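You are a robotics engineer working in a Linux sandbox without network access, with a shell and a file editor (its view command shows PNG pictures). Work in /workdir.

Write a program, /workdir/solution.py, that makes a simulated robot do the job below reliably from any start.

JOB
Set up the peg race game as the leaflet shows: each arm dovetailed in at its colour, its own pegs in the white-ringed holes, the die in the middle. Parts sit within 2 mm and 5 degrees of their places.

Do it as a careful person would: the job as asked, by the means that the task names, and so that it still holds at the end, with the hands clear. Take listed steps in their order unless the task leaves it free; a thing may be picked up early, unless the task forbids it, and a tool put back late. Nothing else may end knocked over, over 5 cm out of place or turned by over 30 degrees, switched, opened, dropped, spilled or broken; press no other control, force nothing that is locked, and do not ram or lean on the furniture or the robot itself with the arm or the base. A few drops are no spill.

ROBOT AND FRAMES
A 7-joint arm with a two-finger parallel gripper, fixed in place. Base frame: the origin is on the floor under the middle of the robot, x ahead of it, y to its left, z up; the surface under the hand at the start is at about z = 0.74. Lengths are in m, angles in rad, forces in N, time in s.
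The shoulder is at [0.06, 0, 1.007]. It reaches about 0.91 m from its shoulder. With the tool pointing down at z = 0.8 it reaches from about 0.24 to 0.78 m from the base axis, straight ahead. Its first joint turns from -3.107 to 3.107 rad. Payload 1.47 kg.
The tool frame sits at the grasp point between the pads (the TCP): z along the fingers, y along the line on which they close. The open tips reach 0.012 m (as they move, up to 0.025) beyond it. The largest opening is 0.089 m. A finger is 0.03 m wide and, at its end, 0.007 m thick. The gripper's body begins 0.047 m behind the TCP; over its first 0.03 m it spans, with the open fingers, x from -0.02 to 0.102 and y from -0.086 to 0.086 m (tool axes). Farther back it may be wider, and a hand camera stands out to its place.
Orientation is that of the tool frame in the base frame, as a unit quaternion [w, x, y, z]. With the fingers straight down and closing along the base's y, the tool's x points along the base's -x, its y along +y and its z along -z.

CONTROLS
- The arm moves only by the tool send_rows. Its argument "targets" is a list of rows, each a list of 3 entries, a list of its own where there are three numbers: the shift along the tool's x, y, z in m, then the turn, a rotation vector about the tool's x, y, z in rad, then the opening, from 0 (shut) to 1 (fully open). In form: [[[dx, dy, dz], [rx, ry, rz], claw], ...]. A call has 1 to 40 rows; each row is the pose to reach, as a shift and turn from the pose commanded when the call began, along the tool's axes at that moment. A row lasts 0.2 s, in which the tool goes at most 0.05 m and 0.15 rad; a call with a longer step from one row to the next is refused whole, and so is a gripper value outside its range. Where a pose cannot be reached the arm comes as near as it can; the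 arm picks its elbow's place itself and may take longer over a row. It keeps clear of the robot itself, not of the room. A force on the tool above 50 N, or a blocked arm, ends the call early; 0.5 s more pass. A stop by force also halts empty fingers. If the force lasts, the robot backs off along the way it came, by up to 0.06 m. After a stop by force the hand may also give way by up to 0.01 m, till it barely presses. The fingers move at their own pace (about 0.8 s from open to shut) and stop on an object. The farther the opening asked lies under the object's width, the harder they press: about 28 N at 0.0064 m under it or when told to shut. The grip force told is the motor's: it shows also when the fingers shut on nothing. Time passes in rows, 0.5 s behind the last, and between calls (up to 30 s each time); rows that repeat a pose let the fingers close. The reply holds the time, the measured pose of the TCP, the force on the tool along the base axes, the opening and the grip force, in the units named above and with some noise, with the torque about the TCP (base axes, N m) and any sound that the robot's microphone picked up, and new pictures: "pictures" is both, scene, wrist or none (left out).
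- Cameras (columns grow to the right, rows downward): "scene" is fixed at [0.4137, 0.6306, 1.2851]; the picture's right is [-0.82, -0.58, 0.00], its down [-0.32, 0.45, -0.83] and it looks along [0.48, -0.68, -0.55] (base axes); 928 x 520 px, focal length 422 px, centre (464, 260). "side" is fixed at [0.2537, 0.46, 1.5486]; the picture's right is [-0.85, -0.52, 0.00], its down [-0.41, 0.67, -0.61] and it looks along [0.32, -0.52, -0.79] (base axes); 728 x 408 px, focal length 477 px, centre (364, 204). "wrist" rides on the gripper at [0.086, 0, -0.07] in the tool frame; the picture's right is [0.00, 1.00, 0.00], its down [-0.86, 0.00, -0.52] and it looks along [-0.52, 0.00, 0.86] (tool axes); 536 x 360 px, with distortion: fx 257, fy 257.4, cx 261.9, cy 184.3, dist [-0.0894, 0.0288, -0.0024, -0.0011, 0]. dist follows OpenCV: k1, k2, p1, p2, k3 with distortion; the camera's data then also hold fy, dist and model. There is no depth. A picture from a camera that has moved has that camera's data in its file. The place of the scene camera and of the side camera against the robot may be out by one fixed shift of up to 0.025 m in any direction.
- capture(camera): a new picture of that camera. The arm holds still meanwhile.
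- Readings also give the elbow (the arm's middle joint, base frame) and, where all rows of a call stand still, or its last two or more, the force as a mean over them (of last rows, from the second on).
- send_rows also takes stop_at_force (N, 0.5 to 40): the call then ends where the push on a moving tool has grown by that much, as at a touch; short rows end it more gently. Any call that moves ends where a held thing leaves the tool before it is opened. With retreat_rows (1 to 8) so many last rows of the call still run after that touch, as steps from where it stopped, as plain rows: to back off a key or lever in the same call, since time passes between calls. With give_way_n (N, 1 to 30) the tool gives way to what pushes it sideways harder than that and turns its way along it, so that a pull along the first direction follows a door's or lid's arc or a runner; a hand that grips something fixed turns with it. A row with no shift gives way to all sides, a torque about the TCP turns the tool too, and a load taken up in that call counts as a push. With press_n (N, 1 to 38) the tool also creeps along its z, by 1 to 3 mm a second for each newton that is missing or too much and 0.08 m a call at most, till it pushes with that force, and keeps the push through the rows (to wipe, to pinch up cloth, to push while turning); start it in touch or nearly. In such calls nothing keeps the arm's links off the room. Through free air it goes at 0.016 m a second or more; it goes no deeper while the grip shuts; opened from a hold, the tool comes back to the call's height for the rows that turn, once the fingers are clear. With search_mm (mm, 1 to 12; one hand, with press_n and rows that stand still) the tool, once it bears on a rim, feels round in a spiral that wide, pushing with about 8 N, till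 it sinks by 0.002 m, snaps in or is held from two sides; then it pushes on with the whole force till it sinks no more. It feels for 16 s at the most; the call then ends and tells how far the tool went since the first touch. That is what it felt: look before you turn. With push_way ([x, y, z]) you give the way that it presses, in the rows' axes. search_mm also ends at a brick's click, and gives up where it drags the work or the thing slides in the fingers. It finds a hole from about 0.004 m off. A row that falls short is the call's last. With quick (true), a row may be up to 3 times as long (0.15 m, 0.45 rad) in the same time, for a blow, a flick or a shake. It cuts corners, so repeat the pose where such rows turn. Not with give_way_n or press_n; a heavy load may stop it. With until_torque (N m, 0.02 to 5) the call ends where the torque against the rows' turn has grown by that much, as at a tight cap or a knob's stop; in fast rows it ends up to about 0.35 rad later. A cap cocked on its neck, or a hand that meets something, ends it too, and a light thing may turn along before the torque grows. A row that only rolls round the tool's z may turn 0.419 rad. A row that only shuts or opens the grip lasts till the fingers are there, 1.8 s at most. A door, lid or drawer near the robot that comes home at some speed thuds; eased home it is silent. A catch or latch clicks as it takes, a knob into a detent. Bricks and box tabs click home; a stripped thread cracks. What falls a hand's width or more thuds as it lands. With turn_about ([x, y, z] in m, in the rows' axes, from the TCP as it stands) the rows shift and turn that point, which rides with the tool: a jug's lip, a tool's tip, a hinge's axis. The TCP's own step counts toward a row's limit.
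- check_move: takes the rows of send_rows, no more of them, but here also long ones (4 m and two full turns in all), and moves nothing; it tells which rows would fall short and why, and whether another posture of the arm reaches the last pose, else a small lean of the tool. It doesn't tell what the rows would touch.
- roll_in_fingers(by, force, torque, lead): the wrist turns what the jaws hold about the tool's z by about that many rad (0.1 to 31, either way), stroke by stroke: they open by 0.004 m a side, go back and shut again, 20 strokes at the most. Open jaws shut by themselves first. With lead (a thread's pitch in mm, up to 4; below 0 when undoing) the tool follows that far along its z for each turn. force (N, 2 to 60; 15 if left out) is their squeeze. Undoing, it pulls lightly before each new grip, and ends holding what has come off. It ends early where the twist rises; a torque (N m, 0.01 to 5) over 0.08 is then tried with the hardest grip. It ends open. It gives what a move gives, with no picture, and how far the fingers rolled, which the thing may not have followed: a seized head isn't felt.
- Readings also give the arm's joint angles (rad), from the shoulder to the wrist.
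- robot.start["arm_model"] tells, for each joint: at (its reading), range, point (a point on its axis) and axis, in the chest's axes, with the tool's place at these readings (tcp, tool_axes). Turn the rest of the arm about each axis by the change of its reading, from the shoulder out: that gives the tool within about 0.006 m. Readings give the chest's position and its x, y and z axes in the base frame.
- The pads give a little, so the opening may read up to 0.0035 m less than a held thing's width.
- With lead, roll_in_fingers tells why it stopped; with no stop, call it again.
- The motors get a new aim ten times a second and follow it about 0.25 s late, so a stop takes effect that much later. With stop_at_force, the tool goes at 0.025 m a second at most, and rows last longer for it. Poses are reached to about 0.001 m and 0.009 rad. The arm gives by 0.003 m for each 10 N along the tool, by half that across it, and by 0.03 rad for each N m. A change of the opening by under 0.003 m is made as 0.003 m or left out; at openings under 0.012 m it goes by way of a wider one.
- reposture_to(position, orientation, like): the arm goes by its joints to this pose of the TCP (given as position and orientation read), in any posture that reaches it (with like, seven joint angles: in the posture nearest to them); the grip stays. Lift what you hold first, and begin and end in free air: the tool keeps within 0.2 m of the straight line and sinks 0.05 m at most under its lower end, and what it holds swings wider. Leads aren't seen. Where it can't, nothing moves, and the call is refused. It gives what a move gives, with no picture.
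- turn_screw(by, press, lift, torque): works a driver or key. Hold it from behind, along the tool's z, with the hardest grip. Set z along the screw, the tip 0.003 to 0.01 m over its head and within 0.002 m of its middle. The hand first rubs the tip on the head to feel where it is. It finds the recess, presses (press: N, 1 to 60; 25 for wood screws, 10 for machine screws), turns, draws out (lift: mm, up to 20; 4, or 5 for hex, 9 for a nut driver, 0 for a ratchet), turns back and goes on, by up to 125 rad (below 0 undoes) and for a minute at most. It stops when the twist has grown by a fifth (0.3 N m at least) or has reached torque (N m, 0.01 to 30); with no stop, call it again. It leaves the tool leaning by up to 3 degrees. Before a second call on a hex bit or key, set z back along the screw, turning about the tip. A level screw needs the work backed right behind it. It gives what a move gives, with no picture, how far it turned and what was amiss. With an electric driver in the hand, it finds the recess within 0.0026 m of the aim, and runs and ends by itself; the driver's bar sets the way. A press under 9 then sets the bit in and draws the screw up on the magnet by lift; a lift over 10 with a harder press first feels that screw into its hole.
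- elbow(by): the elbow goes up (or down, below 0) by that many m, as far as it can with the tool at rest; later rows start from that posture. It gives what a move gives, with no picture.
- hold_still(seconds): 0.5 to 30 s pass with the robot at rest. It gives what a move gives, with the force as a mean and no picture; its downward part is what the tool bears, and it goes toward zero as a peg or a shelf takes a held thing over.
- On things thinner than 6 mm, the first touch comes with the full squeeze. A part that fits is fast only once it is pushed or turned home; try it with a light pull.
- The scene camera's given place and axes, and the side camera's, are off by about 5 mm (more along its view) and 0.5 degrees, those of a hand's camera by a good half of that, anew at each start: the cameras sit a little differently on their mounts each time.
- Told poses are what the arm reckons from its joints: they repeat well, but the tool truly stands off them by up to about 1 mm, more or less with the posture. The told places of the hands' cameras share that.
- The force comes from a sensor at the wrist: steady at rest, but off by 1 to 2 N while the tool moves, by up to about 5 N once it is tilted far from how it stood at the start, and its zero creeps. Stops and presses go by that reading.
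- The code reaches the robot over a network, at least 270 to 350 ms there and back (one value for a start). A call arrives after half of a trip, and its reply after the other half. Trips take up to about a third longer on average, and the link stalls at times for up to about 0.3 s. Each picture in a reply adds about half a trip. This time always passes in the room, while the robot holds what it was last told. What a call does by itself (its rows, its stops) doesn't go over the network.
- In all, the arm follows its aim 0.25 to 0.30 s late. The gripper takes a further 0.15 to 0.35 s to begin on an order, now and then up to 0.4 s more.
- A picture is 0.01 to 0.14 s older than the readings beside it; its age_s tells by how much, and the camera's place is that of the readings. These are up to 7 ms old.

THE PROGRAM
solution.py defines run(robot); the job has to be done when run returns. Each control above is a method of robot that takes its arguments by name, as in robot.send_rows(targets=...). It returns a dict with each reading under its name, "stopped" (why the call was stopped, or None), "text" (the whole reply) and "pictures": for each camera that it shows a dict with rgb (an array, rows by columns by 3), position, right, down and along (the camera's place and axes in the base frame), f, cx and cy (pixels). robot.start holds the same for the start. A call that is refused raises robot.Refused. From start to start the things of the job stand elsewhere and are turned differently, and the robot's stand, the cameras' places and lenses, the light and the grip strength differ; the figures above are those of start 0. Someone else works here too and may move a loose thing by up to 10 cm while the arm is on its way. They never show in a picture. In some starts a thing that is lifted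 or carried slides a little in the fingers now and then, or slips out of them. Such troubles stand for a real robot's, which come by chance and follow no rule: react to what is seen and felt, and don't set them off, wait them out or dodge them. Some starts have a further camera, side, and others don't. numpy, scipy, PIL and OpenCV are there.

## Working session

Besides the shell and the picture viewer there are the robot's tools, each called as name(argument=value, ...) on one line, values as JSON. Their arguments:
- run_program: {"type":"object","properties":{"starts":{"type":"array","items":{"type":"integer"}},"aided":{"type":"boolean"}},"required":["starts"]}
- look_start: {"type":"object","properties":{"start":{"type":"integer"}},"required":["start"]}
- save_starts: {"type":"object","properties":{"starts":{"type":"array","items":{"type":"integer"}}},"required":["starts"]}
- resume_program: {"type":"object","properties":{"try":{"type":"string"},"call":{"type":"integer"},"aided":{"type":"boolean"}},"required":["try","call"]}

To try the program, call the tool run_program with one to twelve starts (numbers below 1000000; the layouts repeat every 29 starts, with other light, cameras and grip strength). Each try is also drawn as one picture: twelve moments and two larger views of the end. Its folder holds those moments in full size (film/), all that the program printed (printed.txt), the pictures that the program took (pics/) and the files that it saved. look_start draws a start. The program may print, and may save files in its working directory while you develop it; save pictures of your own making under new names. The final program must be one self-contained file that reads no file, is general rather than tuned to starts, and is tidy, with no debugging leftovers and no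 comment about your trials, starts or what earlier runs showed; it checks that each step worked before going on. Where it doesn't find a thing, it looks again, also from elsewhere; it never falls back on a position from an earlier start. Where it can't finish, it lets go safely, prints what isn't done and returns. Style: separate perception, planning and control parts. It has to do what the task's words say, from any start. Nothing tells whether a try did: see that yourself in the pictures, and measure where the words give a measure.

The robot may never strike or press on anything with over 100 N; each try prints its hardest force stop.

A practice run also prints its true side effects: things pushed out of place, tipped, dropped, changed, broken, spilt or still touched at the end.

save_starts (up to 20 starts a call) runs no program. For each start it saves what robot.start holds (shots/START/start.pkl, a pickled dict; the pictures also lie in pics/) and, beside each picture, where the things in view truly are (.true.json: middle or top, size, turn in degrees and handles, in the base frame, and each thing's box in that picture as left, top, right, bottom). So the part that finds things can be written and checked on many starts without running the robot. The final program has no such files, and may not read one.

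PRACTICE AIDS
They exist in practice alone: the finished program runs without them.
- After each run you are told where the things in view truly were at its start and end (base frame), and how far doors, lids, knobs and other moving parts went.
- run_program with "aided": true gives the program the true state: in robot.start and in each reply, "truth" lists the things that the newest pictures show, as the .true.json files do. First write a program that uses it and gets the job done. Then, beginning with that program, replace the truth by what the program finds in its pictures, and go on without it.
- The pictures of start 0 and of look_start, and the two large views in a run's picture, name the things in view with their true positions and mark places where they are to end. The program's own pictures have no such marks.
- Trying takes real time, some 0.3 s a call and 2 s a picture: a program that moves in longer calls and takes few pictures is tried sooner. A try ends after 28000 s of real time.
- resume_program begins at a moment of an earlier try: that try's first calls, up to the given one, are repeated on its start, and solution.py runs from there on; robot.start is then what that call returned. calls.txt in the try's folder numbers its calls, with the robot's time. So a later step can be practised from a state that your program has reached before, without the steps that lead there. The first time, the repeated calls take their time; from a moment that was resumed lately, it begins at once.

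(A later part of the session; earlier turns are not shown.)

```bash
cd /workdir && ls && wc -l src/*.py && cat build.sh debug.py && cat src/10_model.py src/20_view.py
```

```text
__pycache__
base.py
base2.py
build.sh
cal4.npy
cam.py
debug.py
dev.py
exp1.py
exp2.py
exp3.py
exp4.py
exp5.py
exp6.py
explib.py
logs.py
m1.py
m2.py
m3.py
m4.py
m5.py
m6.py
m7.py
pics
runs
sheet.py
shots
solution.py
src
start0
t_find.py
t_plan.py
t_scene.py
tab.py
tab.txt
v
  292 src/10_model.py
  345 src/20_view.py
  287 src/30_find.py
  186 src/35_scene.py
   92 src/37_close.py
  275 src/40_plan.py
  120 src/50_control.py
  361 src/60_task.py
 1958 total
#!/bin/sh
cd /workdir && cat src/*.py debug.py > solution.py && python3 -m py_compile solution.py


import pickle
LOG=open('log.txt','w'); REC=None
np.set_printoptions(suppress=True,linewidth=200,precision=2)
def trace(*a):
    def f(x):
        if isinstance(x,Scene): return '; '.join('%s%s%s %.3f,%.3f'%(t.name,'*'*t.home,'_'*t.lying,*t.middle[:2]) for t in x.things)+' MISSING %s'%x.missing()
        return round(float(x),4) if isinstance(x,(float,np.floating)) else x
    print(REC.n,*map(f,a),file=LOG,flush=True)
class Rec:
    def __init__(s,robot): s._r=robot; s.start=robot.start; s.Refused=robot.Refused; s.n=0; s.f=open('log.pkl','wb'); pickle.dump((0,'start',{},robot.start),s.f)
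    def __getattr__(s,k):
        def call(**kw):
            try: r=getattr(s._r,k)(**kw)
            except s.Refused as e:
                trace('REFUSED',k,e); raise
            s.n+=1; pickle.dump((s.n,k,kw,r),s.f); s.f.flush()
            if r.get('stopped') and 'stop_at_force' not in kw: trace('STOP',r['stopped'])
            for key in r:
                if 'sound' in key or 'heard' in key: trace('SOUND',key,r[key])
            return r
        return call
_run=run
def run(robot):
    global REC
    REC=Rec(robot); _run(REC)
"""Sets up the peg race game: hub, four dovetailed arms, eight pegs and the die.

The file has five parts: models (shapes of the parts and of the hand), perception
(hand camera -> poses), planning (where to build, how to grip), control (arm
motion) and the task (the leaflet's steps, each one checked before the next).
"""
from collections import Counter
from dataclasses import dataclass, replace
from functools import cached_property, lru_cache

import cv2
import numpy as np
from scipy.optimize import least_squares
from scipy.spatial.transform import Rotation

# =============================================================================
# Models
# =============================================================================

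TABLE = 0.74
THICK = 0.018                       # of hub, arms and peg blocks
TOP = TABLE + THICK
UP = np.array([0.0, 0.0, 1.0])
COLOURS = ("green", "blue", "red", "yellow")    # anticlockwise round the hub


def wrap(angle):
    return (angle + np.pi) % (2 * np.pi) - np.pi


def unit(v):
    return v / np.maximum(np.linalg.norm(v, axis=-1, keepdims=True), 1e-12)


def turn(rotvec):
    return Rotation.from_rotvec(rotvec).as_matrix()


def turn_z(angle):
    c, s = np.cos(angle), np.sin(angle)
    return np.array([[c, -s, 0.0], [s, c, 0.0], [0.0, 0.0, 1.0]])


def heading(v):
    return float(np.arctan2(v[1], v[0]))


def toward(angle):
    return np.array([np.cos(angle), np.sin(angle), 0.0])


def grid(xs, ys, zs=(0.0,)):
    return np.stack(np.meshgrid(xs, ys, zs, indexing="ij"), -1).reshape(-1, 3)


def span(low, high, step):
    return np.linspace(low, high, int(np.ceil(abs(high - low) / step - 1e-9)) + 1)


def circle(radius, count, centre=(0.0, 0.0, 0.0)):
    angles = np.arange(count) * 2 * np.pi / count
    return np.c_[radius * np.cos(angles), radius * np.sin(angles), 0 * angles] + centre


def outline(corners, step):
    """Points along a closed polygon."""
    corners = np.asarray(corners, float)
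    sides = zip(corners, np.roll(corners, -1, 0))
    return np.vstack([np.linspace(a, b, max(1, round(np.linalg.norm(b - a) / step)), endpoint=False)
                      for a, b in sides])


class Frame:
    """A rigid pose. frame(points) maps the frame's own points to its parent."""

    def __init__(self, p=(0.0, 0.0, 0.0), R=np.eye(3)):
        self.p, self.R = np.array(p, float), np.array(R, float)

    @classmethod
    def flat(cls, x, y, z, yaw):
        return cls((x, y, z), turn_z(yaw))

    def __call__(self, points):
        return np.asarray(points, float) @ self.R.T + self.p

    def __matmul__(self, other):
        return Frame(self(other.p), self.R @ other.R)

    def local(self, points):
        return (np.asarray(points, float) - self.p) @ self.R

    @property
    def inverse(self):
        return Frame(-self.p @ self.R, self.R.T)

    @property
    def yaw(self):
        return heading(self.R[:, 0])

    @property
    def tilt(self):
        return float(np.arccos(np.clip(self.R[2, 2], -1, 1)))

    def moved(self, twist):
        """Shifted, and turned about its own origin, along the parent's axes."""
        return Frame(self.p + twist[:3], turn(twist[3:]) @ self.R)

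    def gap(self, other):
        """Distance and angle to another pose."""
        return (float(np.linalg.norm(self.p - other.p)),
                float(Rotation.from_matrix(self.R.T @ other.R).magnitude()))


# Hub: origin in the middle of its top, x toward the green socket.
HUB_HALF = 0.045
SOCKET_NECK = 0.0115                # half width at the mouth
MARK_NEAR, MARK_FAR, MARK_FLARE = 0.0126, 0.0284, 0.553
POCKET_HALF = 0.0103

# Arm: origin on its top where the dovetail begins, x toward the ringed end.
ARM_LENGTH, ARM_HALF = 0.088, 0.026
TAIL = np.array([[0, 0.011, 0], [-0.016, 0.016, 0], [-0.016, -0.016, 0], [0, -0.011, 0]])
HOLES = grid(0.013 + 0.021 * np.arange(4), (-0.0165, 0.0, 0.0165))
RINGED = (9, 11)
HOLE_RADIUS, RING_RADIUS = 0.004, 0.0092
JOINT_GAP = 0.0002

# Peg: origin at the end of its stem, z toward the head. Rows are height, radius.
PEG_LENGTH, STEM_LENGTH, STEM_RADIUS, HEAD_RADIUS = 0.038, 0.013, 0.0038, 0.0075
HEAD_PROFILE = np.array([[0.013, 0.0070], [0.021, 0.0072], [0.030, 0.0073], [0.033, 0.0067],
                         [0.0355, 0.0052], [0.0372, 0.0030], [0.038, 0.0005]])
HEAD_MIDDLE = np.array([0.0, 0.0, 0.026])
LYING_PITCH = np.radians(93)

DIE_HALF = 0.0095                   # origin in the middle of its top
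POCKET_DEPTH = 0.008
BLOCK_HALF = (0.075, 0.0225)        # origin in the middle of its top
BLOCK_HOLES = grid((-0.054, -0.018, 0.018, 0.054), (0.0,))

# Leaflet: origin in the middle of its foot, x toward the wall behind it.
LEAFLET_HALF, LEAFLET_LEAN, LEAFLET_HEIGHT, LEAFLET_DEPTH = 0.21, 0.14, 0.268, 0.2
WALL_BEHIND, SHELF_DEPTH, SHELF_HEIGHT = 0.245, 0.12, 1.12


def ringed_place(index):
    """Place of a peg in its arm's frame."""
    return Frame(HOLES[index] - STEM_LENGTH * UP)


def socket(colour):
    """Place of an arm in the hub's frame."""
    angle = COLOURS.index(colour) * np.pi / 2
    return Frame(toward(angle) * (HUB_HALF + JOINT_GAP), turn_z(angle))


def prism(xs, ys, height):
    return grid(xs, ys, (0.0, -height))


HEAD_POINTS = np.vstack([circle(r, 32, (0, 0, h)) for h, r in HEAD_PROFILE])
STEM_POINTS = np.vstack([circle(STEM_RADIUS, 24, (0, 0, h)) for h in (0.0, STEM_LENGTH)])
HULLS = {
    "hub": prism((-HUB_HALF, HUB_HALF), (-HUB_HALF, HUB_HALF), THICK),
    "arm": np.vstack([prism((0, ARM_LENGTH), (-ARM_HALF, ARM_HALF), THICK), TAIL, TAIL - THICK * UP]),
    "peg": np.vstack([HEAD_POINTS[::4], STEM_POINTS[::3]]),
    "die": prism((-DIE_HALF, DIE_HALF), (-DIE_HALF, DIE_HALF), 2 * DIE_HALF),
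    "block": prism((-BLOCK_HALF[0], BLOCK_HALF[0]), (-BLOCK_HALF[1], BLOCK_HALF[1]), THICK),
    "leaflet": np.vstack([grid((0, LEAFLET_DEPTH), (-LEAFLET_HALF, LEAFLET_HALF)),
                          grid((LEAFLET_LEAN,), (-LEAFLET_HALF, LEAFLET_HALF), (LEAFLET_HEIGHT,))]),
}


@dataclass(eq=False)
class Thing:
    kind: str
    pose: Frame
    colour: str = None
    score: float = 0.0              # how well the pictures bear it out
    home: bool = False              # in its place in the game

    @property
    def name(self):
        return f"{self.colour} {self.kind}" if self.colour else self.kind

    @property
    def hull(self):
        return self.pose(HULLS[self.kind])

    @property
    def middle(self):
        if self.kind == "peg":
            return self.pose(HEAD_MIDDLE)
        return self.pose((ARM_LENGTH / 2, 0, 0)) if self.kind == "arm" else self.pose.p

    @property
    def lying(self):
        return self.kind == "peg" and self.pose.tilt > 0.7


def lying_peg(head, direction, floor=TABLE):
    """Pose of a peg on its side, from its head's middle and the heading from stem to head."""
    R = turn_z(direction) @ turn((0, np.pi - LYING_PITCH, 0))
    return Frame(np.array([head[0], head[1], floor + HEAD_RADIUS - 0.0002]) - R @ HEAD_MIDDLE, R)


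# The hand, in the tool frame.
FULL_OPEN = 0.0887
FINGER_HALF = 0.015
CAMERA_AT = np.array([0.0863, 0.0, -0.0703])


def finger_tip(opening):
    """How far the finger tips reach beyond the TCP: they swing on a four-bar linkage."""
    return float(np.sqrt(0.0547 ** 2 - (opening / 2 - 0.0093) ** 2) - 0.030)


def finger_boxes(opening):
    """Rows of low and high corners: tip, shank, knuckle and links of either finger."""
    tip, y = finger_tip(opening), opening / 2
    right = np.array([
        [[-FINGER_HALF, y, tip - 0.023], [FINGER_HALF, y + 0.007, tip]],
        [[-FINGER_HALF, y, tip - 0.045], [FINGER_HALF, y + 0.014, tip - 0.023]],
        [[-0.016, y + 0.002, tip - 0.060], [0.016, y + 0.024, tip - 0.045]],
        [[-0.018, 0.008, tip - 0.075], [0.018, y + 0.036, tip - 0.058]]])
    left = right.copy()
    left[:, :, 1] = -right[:, ::-1, 1]
    return np.concatenate([right, left])


def body_boxes(opening):
    """Gripper body with its linkage, camera with its bracket, and the last wrist link."""
    wide = 0.064 + 0.25 * opening
    return np.array([
        [[-0.020, -wide, -0.100], [0.020, wide, -0.047]],
        [[0.020, -0.030, -0.110], [0.102, 0.030, -0.047]],
        [[0.020, -0.030, -0.160], [0.112, 0.030, -0.065]],
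        [[-0.040, -0.056, -0.160], [0.040, 0.056, -0.077]],
        [[-0.048, -0.048, -0.300], [0.048, 0.048, -0.160]]])


def box_corners(box):
    return grid(box[:, 0], box[:, 1], box[:, 2])


@dataclass(frozen=True, eq=False)
class Stance:
    """A pose of the tool with the fingers closing on a level line.

    side is the heading of the camera's side of the hand. It is not wrapped, so that it
    also tells how the wrist is wound. lean tips the fingers toward that heading.
    """
    p: np.ndarray
    side: float
    lean: float = 0.0

    @classmethod
    def near(cls, frame, side=None):
        """The stance nearest to a pose, wound like the given side, or else as little as may be."""
        side = heading(frame.p) if side is None else side
        return cls(frame.p, side + wrap(heading(frame.R[:, 1]) + np.pi / 2 - side),
                   float(np.arctan2(frame.R[2, 0], -frame.R[2, 2])))

    @property
    def winding(self):
        return self.side - heading(self.p)

    @cached_property
    def R(self):
        return turn_z(self.side) @ turn((0, -self.lean, 0)) @ np.diag([1.0, -1.0, -1.0])

    @property
    def frame(self):
        return Frame(self.p, self.R)

    def shifted(self, by):
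        return replace(self, p=self.p + by)

    def raised(self, by):
        return self.shifted(by * UP)

    def at_height(self, z):
        return self.raised(z - self.p[2])

    def blend(self, other, share):
        return Stance(self.p + share * (other.p - self.p), self.side + share * (other.side - self.side),
                      self.lean + share * (other.lean - self.lean))


def stance_with(point, in_tool, side, lean):
    """The stance that puts a point of the tool frame on a point of the room, wrist unwound."""
    p = point - Stance(point, side, lean).R @ np.asarray(in_tool, float)
    return Stance(p, heading(p) + wrap(side - heading(p)), lean)


# =============================================================================
# Perception: one picture
# =============================================================================

OTHER, BARE, WOOD, BROWN, WHITE, DARK, HIDDEN = range(7)
LABEL = {colour: HIDDEN + 1 + k for k, colour in enumerate(COLOURS)}
# Mixes of table-relative R, G, B that are high on a paint and near zero on greys and on the table.
PAINT = {"green": (-1, 1, 0), "blue": (-0.5, -0.5, 1), "red": (1, -1, 0), "yellow": (0, 1, -1)}
BRIGHTEST = {"green": (0, 1, 0), "blue": (0, 0, 1), "red": (1, 0, 0), "yellow": (0.5, 0.5, 0)}
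DIMMEST = {"green": (1, 0, 0), "blue": (1, 0, 0), "red": (0, 1, 0), "yellow": (0, 0, 1)}


def disc(radius):
    return cv2.getStructuringElement(cv2.MORPH_ELLIPSE, (2 * radius + 1, 2 * radius + 1))


def blobs(mask, least):
    """Area, middle and pixel mask of each connected patch."""
    count, index, stats, middles = cv2.connectedComponentsWithStats(mask.astype(np.uint8), connectivity=4)
    return [(stats[k, 4], middles[k], index == k) for k in range(1, count) if stats[k, 4] >= least]


class Camera:
    """What is learnt about the hand camera during a run."""

    def __init__(self):
        self.mount = np.zeros(6)    # true against told pose, in the camera's own axes
        self.table_tint = None


class View:
    """A picture of the hand camera with its geometry and a label for each pixel."""

    def __init__(self, reply, camera):
        picture = reply["pictures"]["wrist"]
        self.camera = camera
        self.rgb = np.asarray(picture["rgb"], np.float32)
        self.height, self.width = self.rgb.shape[:2]
        self.focal = np.array([picture["f"], picture.get("fy", picture["f"])])
        self.centre = np.array([picture["cx"], picture["cy"]])
        self.distortion = np.array(picture.get("dist", np.zeros(5)), float)
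        self.opening = reply["opening"]
        axes = Rotation.from_matrix(np.c_[picture["right"], picture["down"], picture["along"]]).as_matrix()
        w, x, y, z = reply["orientation"]
        self.tool = Frame(reply["position"], Rotation.from_quat([x, y, z, w]).as_matrix())
        self.told = Frame(self.tool(CAMERA_AT), axes)
        self.pose = self.mounted(camera.mount)
        boxes = [*finger_boxes(self.opening), body_boxes(self.opening)[0]]
        self.hidden = self.cover([self.tool(box_corners(box)) for box in boxes], 4)
        self.screen = None
        self._label()

    def mounted(self, mount):
        return self.told @ Frame(mount[:3], turn(mount[3:]))

    def project(self, points, pose=None):
        """Pixels of points of the room; those far outside the lens's field end up off the picture."""
        q = (pose or self.pose).local(points)
        depth = np.maximum(q[..., 2], 0.5 * np.hypot(q[..., 0], q[..., 1]) + 1e-9)
        x, y = q[..., 0] / depth, q[..., 1] / depth
        k1, k2, p1, p2, k3 = self.distortion
        r2 = x * x + y * y
        gain = 1 + r2 * (k1 + r2 * (k2 + r2 * k3))
        return np.stack([x * gain + 2 * p1 * x * y + p2 * (r2 + 2 * x * x),
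                         y * gain + p1 * (r2 + 2 * y * y) + 2 * p2 * x * y], -1) * self.focal + self.centre

    def ray(self, pixels):
        pixels = np.asarray(pixels, float)
        matrix = np.array([[self.focal[0], 0, self.centre[0]], [0, self.focal[1], self.centre[1]], [0, 0, 1]])
        flat = cv2.undistortPointsIter(pixels.reshape(-1, 1, 2), matrix, self.distortion, None, None,
                                       (cv2.TERM_CRITERIA_COUNT, 20, 0)).reshape(-1, 2)
        return unit(np.c_[flat, np.ones(len(flat))] @ self.pose.R.T).reshape(pixels.shape[:-1] + (3,))

    def on_plane(self, pixels, z):
        ray = self.ray(pixels)
        return self.pose.p + ray * ((z - self.pose.p[2]) / np.minimum(ray[..., 2], -1e-3))[..., None]

    def scale(self, point):
        """Pixels per metre at a point."""
        return self.focal[0] / max(self.pose.local(point)[2], 0.03)

    def cover(self, hulls, margin=0):
        """Mask of the pixels that convex bodies take up."""
        mask = np.zeros((self.height, self.width), np.uint8)
        for hull in hulls:
            edges = np.vstack([hull, (hull + np.roll(hull, 1, 0)) / 2])
            front = edges[self.pose.local(edges)[:, 2] > 0.005]
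            if len(front) >= 3:
                cv2.fillConvexPoly(mask, cv2.convexHull(np.round(self.project(front)).astype(np.int32)), 1)
        return (cv2.dilate(mask, disc(margin)) if margin else mask).astype(bool)

    def read(self, image, pixels, outside):
        """Nearest-pixel lookup."""
        u, v = np.round(pixels[..., 0]).astype(int), np.round(pixels[..., 1]).astype(int)
        inside = (u >= 1) & (v >= 1) & (u < self.width - 1) & (v < self.height - 1)
        return np.where(inside, image[np.clip(v, 0, self.height - 1), np.clip(u, 0, self.width - 1)], outside)

    def hide(self, hull):
        """Leaves out the pixels of something that is in the way."""
        self.hidden = self.hidden | self.cover([hull], 3)
        self.labels = np.where(self.hidden, HIDDEN, self.labels).astype(np.uint8)

    def screen_by(self, leaflet):
        """From now on, what lies behind the leaflet's face counts as hidden."""
        self.screen = leaflet and (self.cover([leaflet.hull], 2), leaflet.pose)

    def labels_at(self, points):
        pixels = self.project(points)
        labels = self.read(self.labels, pixels, HIDDEN)
        if self.screen:
            mask, pose = self.screen
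            behind = pose.local(points) @ (1, 0, -LEAFLET_LEAN / LEAFLET_HEIGHT) > 0
            labels = np.where(behind & self.read(mask, pixels, False), HIDDEN, labels)
        return labels

    def sees(self, points):
        return float(np.mean(self.labels_at(points) != HIDDEN))

    def share(self, points, *labels):
        """Of the points in sight, the share that has one of the labels; and the share in sight."""
        found = self.labels_at(points)
        seen = found != HIDDEN
        return float(np.isin(found, labels).sum() / max(seen.sum(), 1)), float(seen.mean())

    def _table_colour(self, tint, light):
        """The commonest tint among the brighter pixels, near the one seen before."""
        usable = ~self.hidden & (light > np.log(35))
        tint, light = tint[usable][::5], light[usable][::5]
        known = self.camera.table_tint
        guess, reach = (np.array([0.13, -0.29]), 0.2) if known is None else (known, 0.08)
        for width in (reach, 0.08, 0.05, 0.04, 0.04):
            near = np.linalg.norm(tint - guess, axis=1) < width
            if near.sum() < 100:
                return guess, np.median(light)
            guess = np.median(tint[near], 0)
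        return guess, np.median(light[near])

    def _label(self):
        soft = np.log(cv2.GaussianBlur(self.rgb, (0, 0), 0.7) + 6)
        tint = soft[..., (0, 2)] - soft[..., 1:2]
        light = np.log(np.exp(soft).mean(-1))
        self.tint, level = self._table_colour(tint, light)
        u, v = (tint - self.tint).transpose(2, 0, 1)
        light = light - level
        table = np.exp([self.tint[0], 0, self.tint[1]])
        self.relative = (self.rgb / (np.exp(level) * table / table.mean())).astype(np.float32)
        labels = np.full(light.shape, OTHER, np.uint8)
        labels[(u > 0.05) & (u < 0.4) & (v < -0.1) & (light > -0.9)] = WOOD
        labels[(u > 0.16) & (u < 0.6) & (v > -0.45) & (v < 0.12) & (light < -0.45)] = BROWN
        labels[(np.abs(u) < 0.09) & (np.abs(v) < 0.12) & (u - v < 0.15) & (light > -1.1)] = BARE
        labels[(v > 0.13) & (v < 0.5) & (u < 0.05) & (u > -0.3) & (light > -0.25)] = WHITE
        labels[light < -1.45] = DARK
        lit = light > -1.9
        labels[lit & (u < -0.35) & (v < 0.25)] = LABEL["green"]
        labels[lit & (v > 0.62) & (u < 0.1)] = LABEL["blue"]
        labels[lit & (u > 0.68) & (v > -0.45)] = LABEL["red"]
        labels[lit & (v < -0.52) & (u > -0.15) & (u < 0.45) & (light > -1.0)] = LABEL["yellow"]
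        labels[self.hidden] = HIDDEN
        self.labels, self.light = labels, light

    def edges(self, mix, pixels, normals, reach):
        """Finds the steepest fall of a colour mix along each normal: its offset and its step."""
        offsets = np.linspace(-reach - 1, reach + 1, int(8 * (reach + 1)) + 1)
        spots = (pixels[:, None] + normals[:, None] * offsets[:, None]).astype(np.float32)
        along = (normals[:, None, ::-1] * (0.6, -0.6)).astype(np.float32)
        image = self.relative @ np.asarray(mix, np.float32)
        profile = sum(cv2.remap(image, spots + k * along, None, cv2.INTER_CUBIC,
                                borderMode=cv2.BORDER_REPLICATE) for k in (-1, 0, 1)) / 3
        fall = np.clip(profile[:, :-4] - profile[:, 4:], 0, None)
        offsets = offsets[2:-2]
        peak = (fall * (1 - 0.25 * (offsets / offsets[-1]) ** 2)).argmax(1)
        step = fall[np.arange(len(fall)), peak]
        weight = np.clip(fall - 0.55 * step[:, None], 0, None) * (np.abs(offsets - offsets[peak, None]) < 2.2)
        return (weight * offsets).sum(1) / np.maximum(weight.sum(1), 1e-9), step


# =============================================================================
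# Perception: fitting a part's edges to pictures
# =============================================================================

@dataclass
class Matches:
    """Model points, the picture's normals there, and the pixels at which their edges were found."""
    view: View
    points: np.ndarray
    normals: np.ndarray
    pixels: np.ndarray

    def errors(self, pose, camera_pose=None):
        return ((self.view.project(pose(self.points), camera_pose) - self.pixels) * self.normals).sum(1)


def match_edges(view, pose, points, outward, mix, reach, least, blind=None):
    """Searches along the normals of model edges. Returns normals, pixels and which are usable."""
    pixels = view.project(pose(points))
    along = view.project(pose(points + 1e-4 * np.cross(UP, outward))) - pixels
    normals = unit(along[:, ::-1] * (1, -1))
    normals *= np.sign(((view.project(pose(points + 1e-4 * outward)) - pixels) * normals).sum(1))[:, None]
    offset, step = view.edges(mix, pixels, normals, reach)
    usable = (step > least) & ~view.read(view.hidden if blind is None else blind, pixels, True)
    return normals, pixels + normals * offset[:, None], usable


def gather(view, parts):
    points, normals, pixels = (np.vstack(column) for column in zip(*parts))
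    return Matches(view, points, normals, pixels)


def arm_matches(view, thing, reach, blind=None):
    """Rims of the holes and of the white rings. A rim counts only if most of it shows."""
    ring = circle(1.0, 16)
    reach = max(1.0, min(reach, 0.0035) * view.scale(thing.middle))
    parts = []
    for ringed in (False, True):
        centres = HOLES[[k for k in range(len(HOLES)) if (k in RINGED) == ringed]]
        points = (centres[:, None] + ring * (RING_RADIUS if ringed else HOLE_RADIUS)).reshape(-1, 3)
        mix = DIMMEST[thing.colour] if ringed else -np.array(BRIGHTEST[thing.colour])
        normals, pixels, usable = match_edges(view, thing.pose, points, np.tile(ring, (len(centres), 1)),
                                              mix, reach, 0.06, blind)
        usable = usable.reshape(len(centres), -1)
        usable = (usable & np.roll(usable, len(ring) // 2, 1) & (usable.mean(1, keepdims=True) > 0.7)).ravel()
        parts.append((points[usable], normals[usable], pixels[usable]))
    return gather(view, parts)


def hub_matches(view, thing, reach, blind=None):
    """The flanks and the inner edge of each colour mark."""
    radii = np.linspace(MARK_NEAR + 0.002, MARK_FAR - 0.003, 12)
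    points = np.vstack([np.c_[radii, sign * MARK_FLARE * radii, 0 * radii] for sign in (1, -1)]
                       + [grid((MARK_NEAR,), np.linspace(-0.005, 0.005, 8))])
    outward = unit(np.repeat([[-MARK_FLARE, 1, 0], [-MARK_FLARE, -1, 0], [-1, 0, 0]], (12, 12, 8), 0))
    reach = max(1.0, reach * view.scale(thing.middle))
    parts = []
    for colour in COLOURS:
        R = socket(colour).R
        normals, pixels, usable = match_edges(view, thing.pose, points @ R.T, outward @ R.T,
                                              PAINT[colour], reach, 0.05, blind)
        parts.append(((points @ R.T)[usable], normals[usable], pixels[usable]))
    return gather(view, parts)


def silhouette(view, pose, points, spacing=1.5):
    """Model points along the outline of a convex body, their pixels and the outward normals."""
    pixels = view.project(pose(points))
    order = cv2.convexHull(pixels.astype(np.float32), returnPoints=False).ravel()
    order = np.append(order, order[0])
    length = np.r_[0, np.cumsum(np.linalg.norm(np.diff(pixels[order], axis=0), axis=1))]
    stops = np.linspace(0, length[-1], int(np.clip(length[-1] / spacing, 16, 120)), endpoint=False)
    rim = np.stack([np.interp(stops, length, points[order, k]) for k in range(3)], 1)
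    pixels = view.project(pose(rim))
    normals = unit((np.roll(pixels, -1, 0) - np.roll(pixels, 1, 0))[:, ::-1] * (1, -1))
    return rim, pixels, normals * np.sign(((pixels - pixels.mean(0)) * normals).sum(1))[:, None]


def outline_matches(view, thing, points, mix, reach, least, blind):
    rim, pixels, normals = silhouette(view, thing.pose, points)
    offset, step = view.edges(mix, pixels, normals, max(1.0, reach * view.scale(thing.middle)))
    usable = (step > least) & ~view.read(view.hidden if blind is None else blind, pixels, True)
    return Matches(view, rim[usable], normals[usable], (pixels + normals * offset[:, None])[usable])


def peg_matches(view, thing, reach, blind=None):
    return outline_matches(view, thing, HEAD_POINTS, PAINT[thing.colour], reach, 0.04, blind)


def die_matches(view, thing, reach, blind=None):
    return outline_matches(view, thing, HULLS["die"], (-0.7, 0, 1), reach, 0.03, blind)


MATCHERS = {"arm": arm_matches, "hub": hub_matches, "peg": peg_matches, "die": die_matches}
SLIDE = np.eye(6)[[0, 1]]           # freedoms of a fit, as twists along the room's axes
SHIFT = np.eye(6)[[0, 1, 2]]
FLAT = np.eye(6)[[0, 1, 5]]
FREE = np.eye(6)


@dataclass
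class Fit:
    pose: Frame
    count: int                      # edge points that agree with the pose
    share: float                    # their share among all that were found
    matches: list


def fit(thing, views, freedoms, reaches=(0.003, 0.002, 0.001, 0.0007), blind=None, hold=None):
    """Moves a part's pose along the given twists until its edges lie on those in the pictures.

    hold gives the expected size of the move along each twist, for freedoms that barely show.
    Blur makes a bright patch look larger, so all outlines may also swell alike by a few pixels' tenths.
    """
    pose, pivot = thing.pose, thing.pose.local(thing.middle)
    total = np.zeros(len(freedoms) + 1)
    stiffness = np.diag(1 / np.square([*(np.full(len(freedoms), 0.05) if hold is None else hold), 1.5]))

    def moved(base, amounts):
        return Frame(base(pivot), base.R).moved(amounts @ freedoms) @ Frame(-pivot)

    def misfit(candidate):
        return np.concatenate([m.errors(candidate) for m in found]) + total[-1]

    for reach in reaches:
        found = [MATCHERS[thing.kind](view, replace(thing, pose=pose), reach, blind) for view in views]
        found = [m for m in found if len(m.points) >= 6]
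        if not found:
            return Fit(pose, 0, 0.0, [])
        for _ in range(4):
            errors = misfit(pose)
            slopes = [(misfit(moved(pose, 1e-5 * e)) - errors) / 1e-5 for e in np.eye(len(freedoms))]
            slopes = np.stack(slopes + [np.ones(len(errors))], 1)
            weights = 1 / (1 + (errors / max(0.4, 1.5 * np.median(np.abs(errors)))) ** 2)
            step = -np.linalg.solve(slopes.T @ (slopes * weights[:, None]) + stiffness,
                                    slopes.T @ (errors * weights) + stiffness @ total)
            pose, total = moved(pose, step[:-1]), total + step
    agree = np.abs(misfit(pose)) < 0.9
    return Fit(pose, int(agree.sum()), float(agree.mean()), found)


def calibrate(camera, things, views):
    """Finds how the camera truly sits on the hand, from parts seen flat on the table from several sides."""
    for reaches in ((0.004, 0.003, 0.002, 0.001), (0.001, 0.0007)):
        sightings = []
        for index, thing in enumerate(things):
            for view in views:
                near = np.linalg.norm(thing.middle - view.pose.p) < 0.5
                result = fit(thing, [view], FLAT, reaches) if near else None
                if result and result.count >= 50 and result.share > 0.8:
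                    sightings.append((index, result.matches[0]))

        def unpack(x):
            return [thing.pose.moved(x[6 + 3 * k:9 + 3 * k] @ FLAT) for k, thing in enumerate(things)]

        def misfit(x):
            poses = unpack(x)
            errors = [m.errors(poses[k], m.view.mounted(x[:6])) for k, m in sightings]
            return np.concatenate(errors + [x[:3] / 0.002, x[3:6] / 0.004, x[6:] / 0.05])

        start = np.r_[camera.mount, np.zeros(3 * len(things))]
        solved = least_squares(misfit, start, loss="soft_l1", f_scale=0.5, x_scale=1e-3, max_nfev=25).x
        camera.mount = solved[:6]
        for thing, pose in zip(things, unpack(solved)):
            thing.pose = pose
        for view in views:
            view.pose = view.mounted(camera.mount)
```

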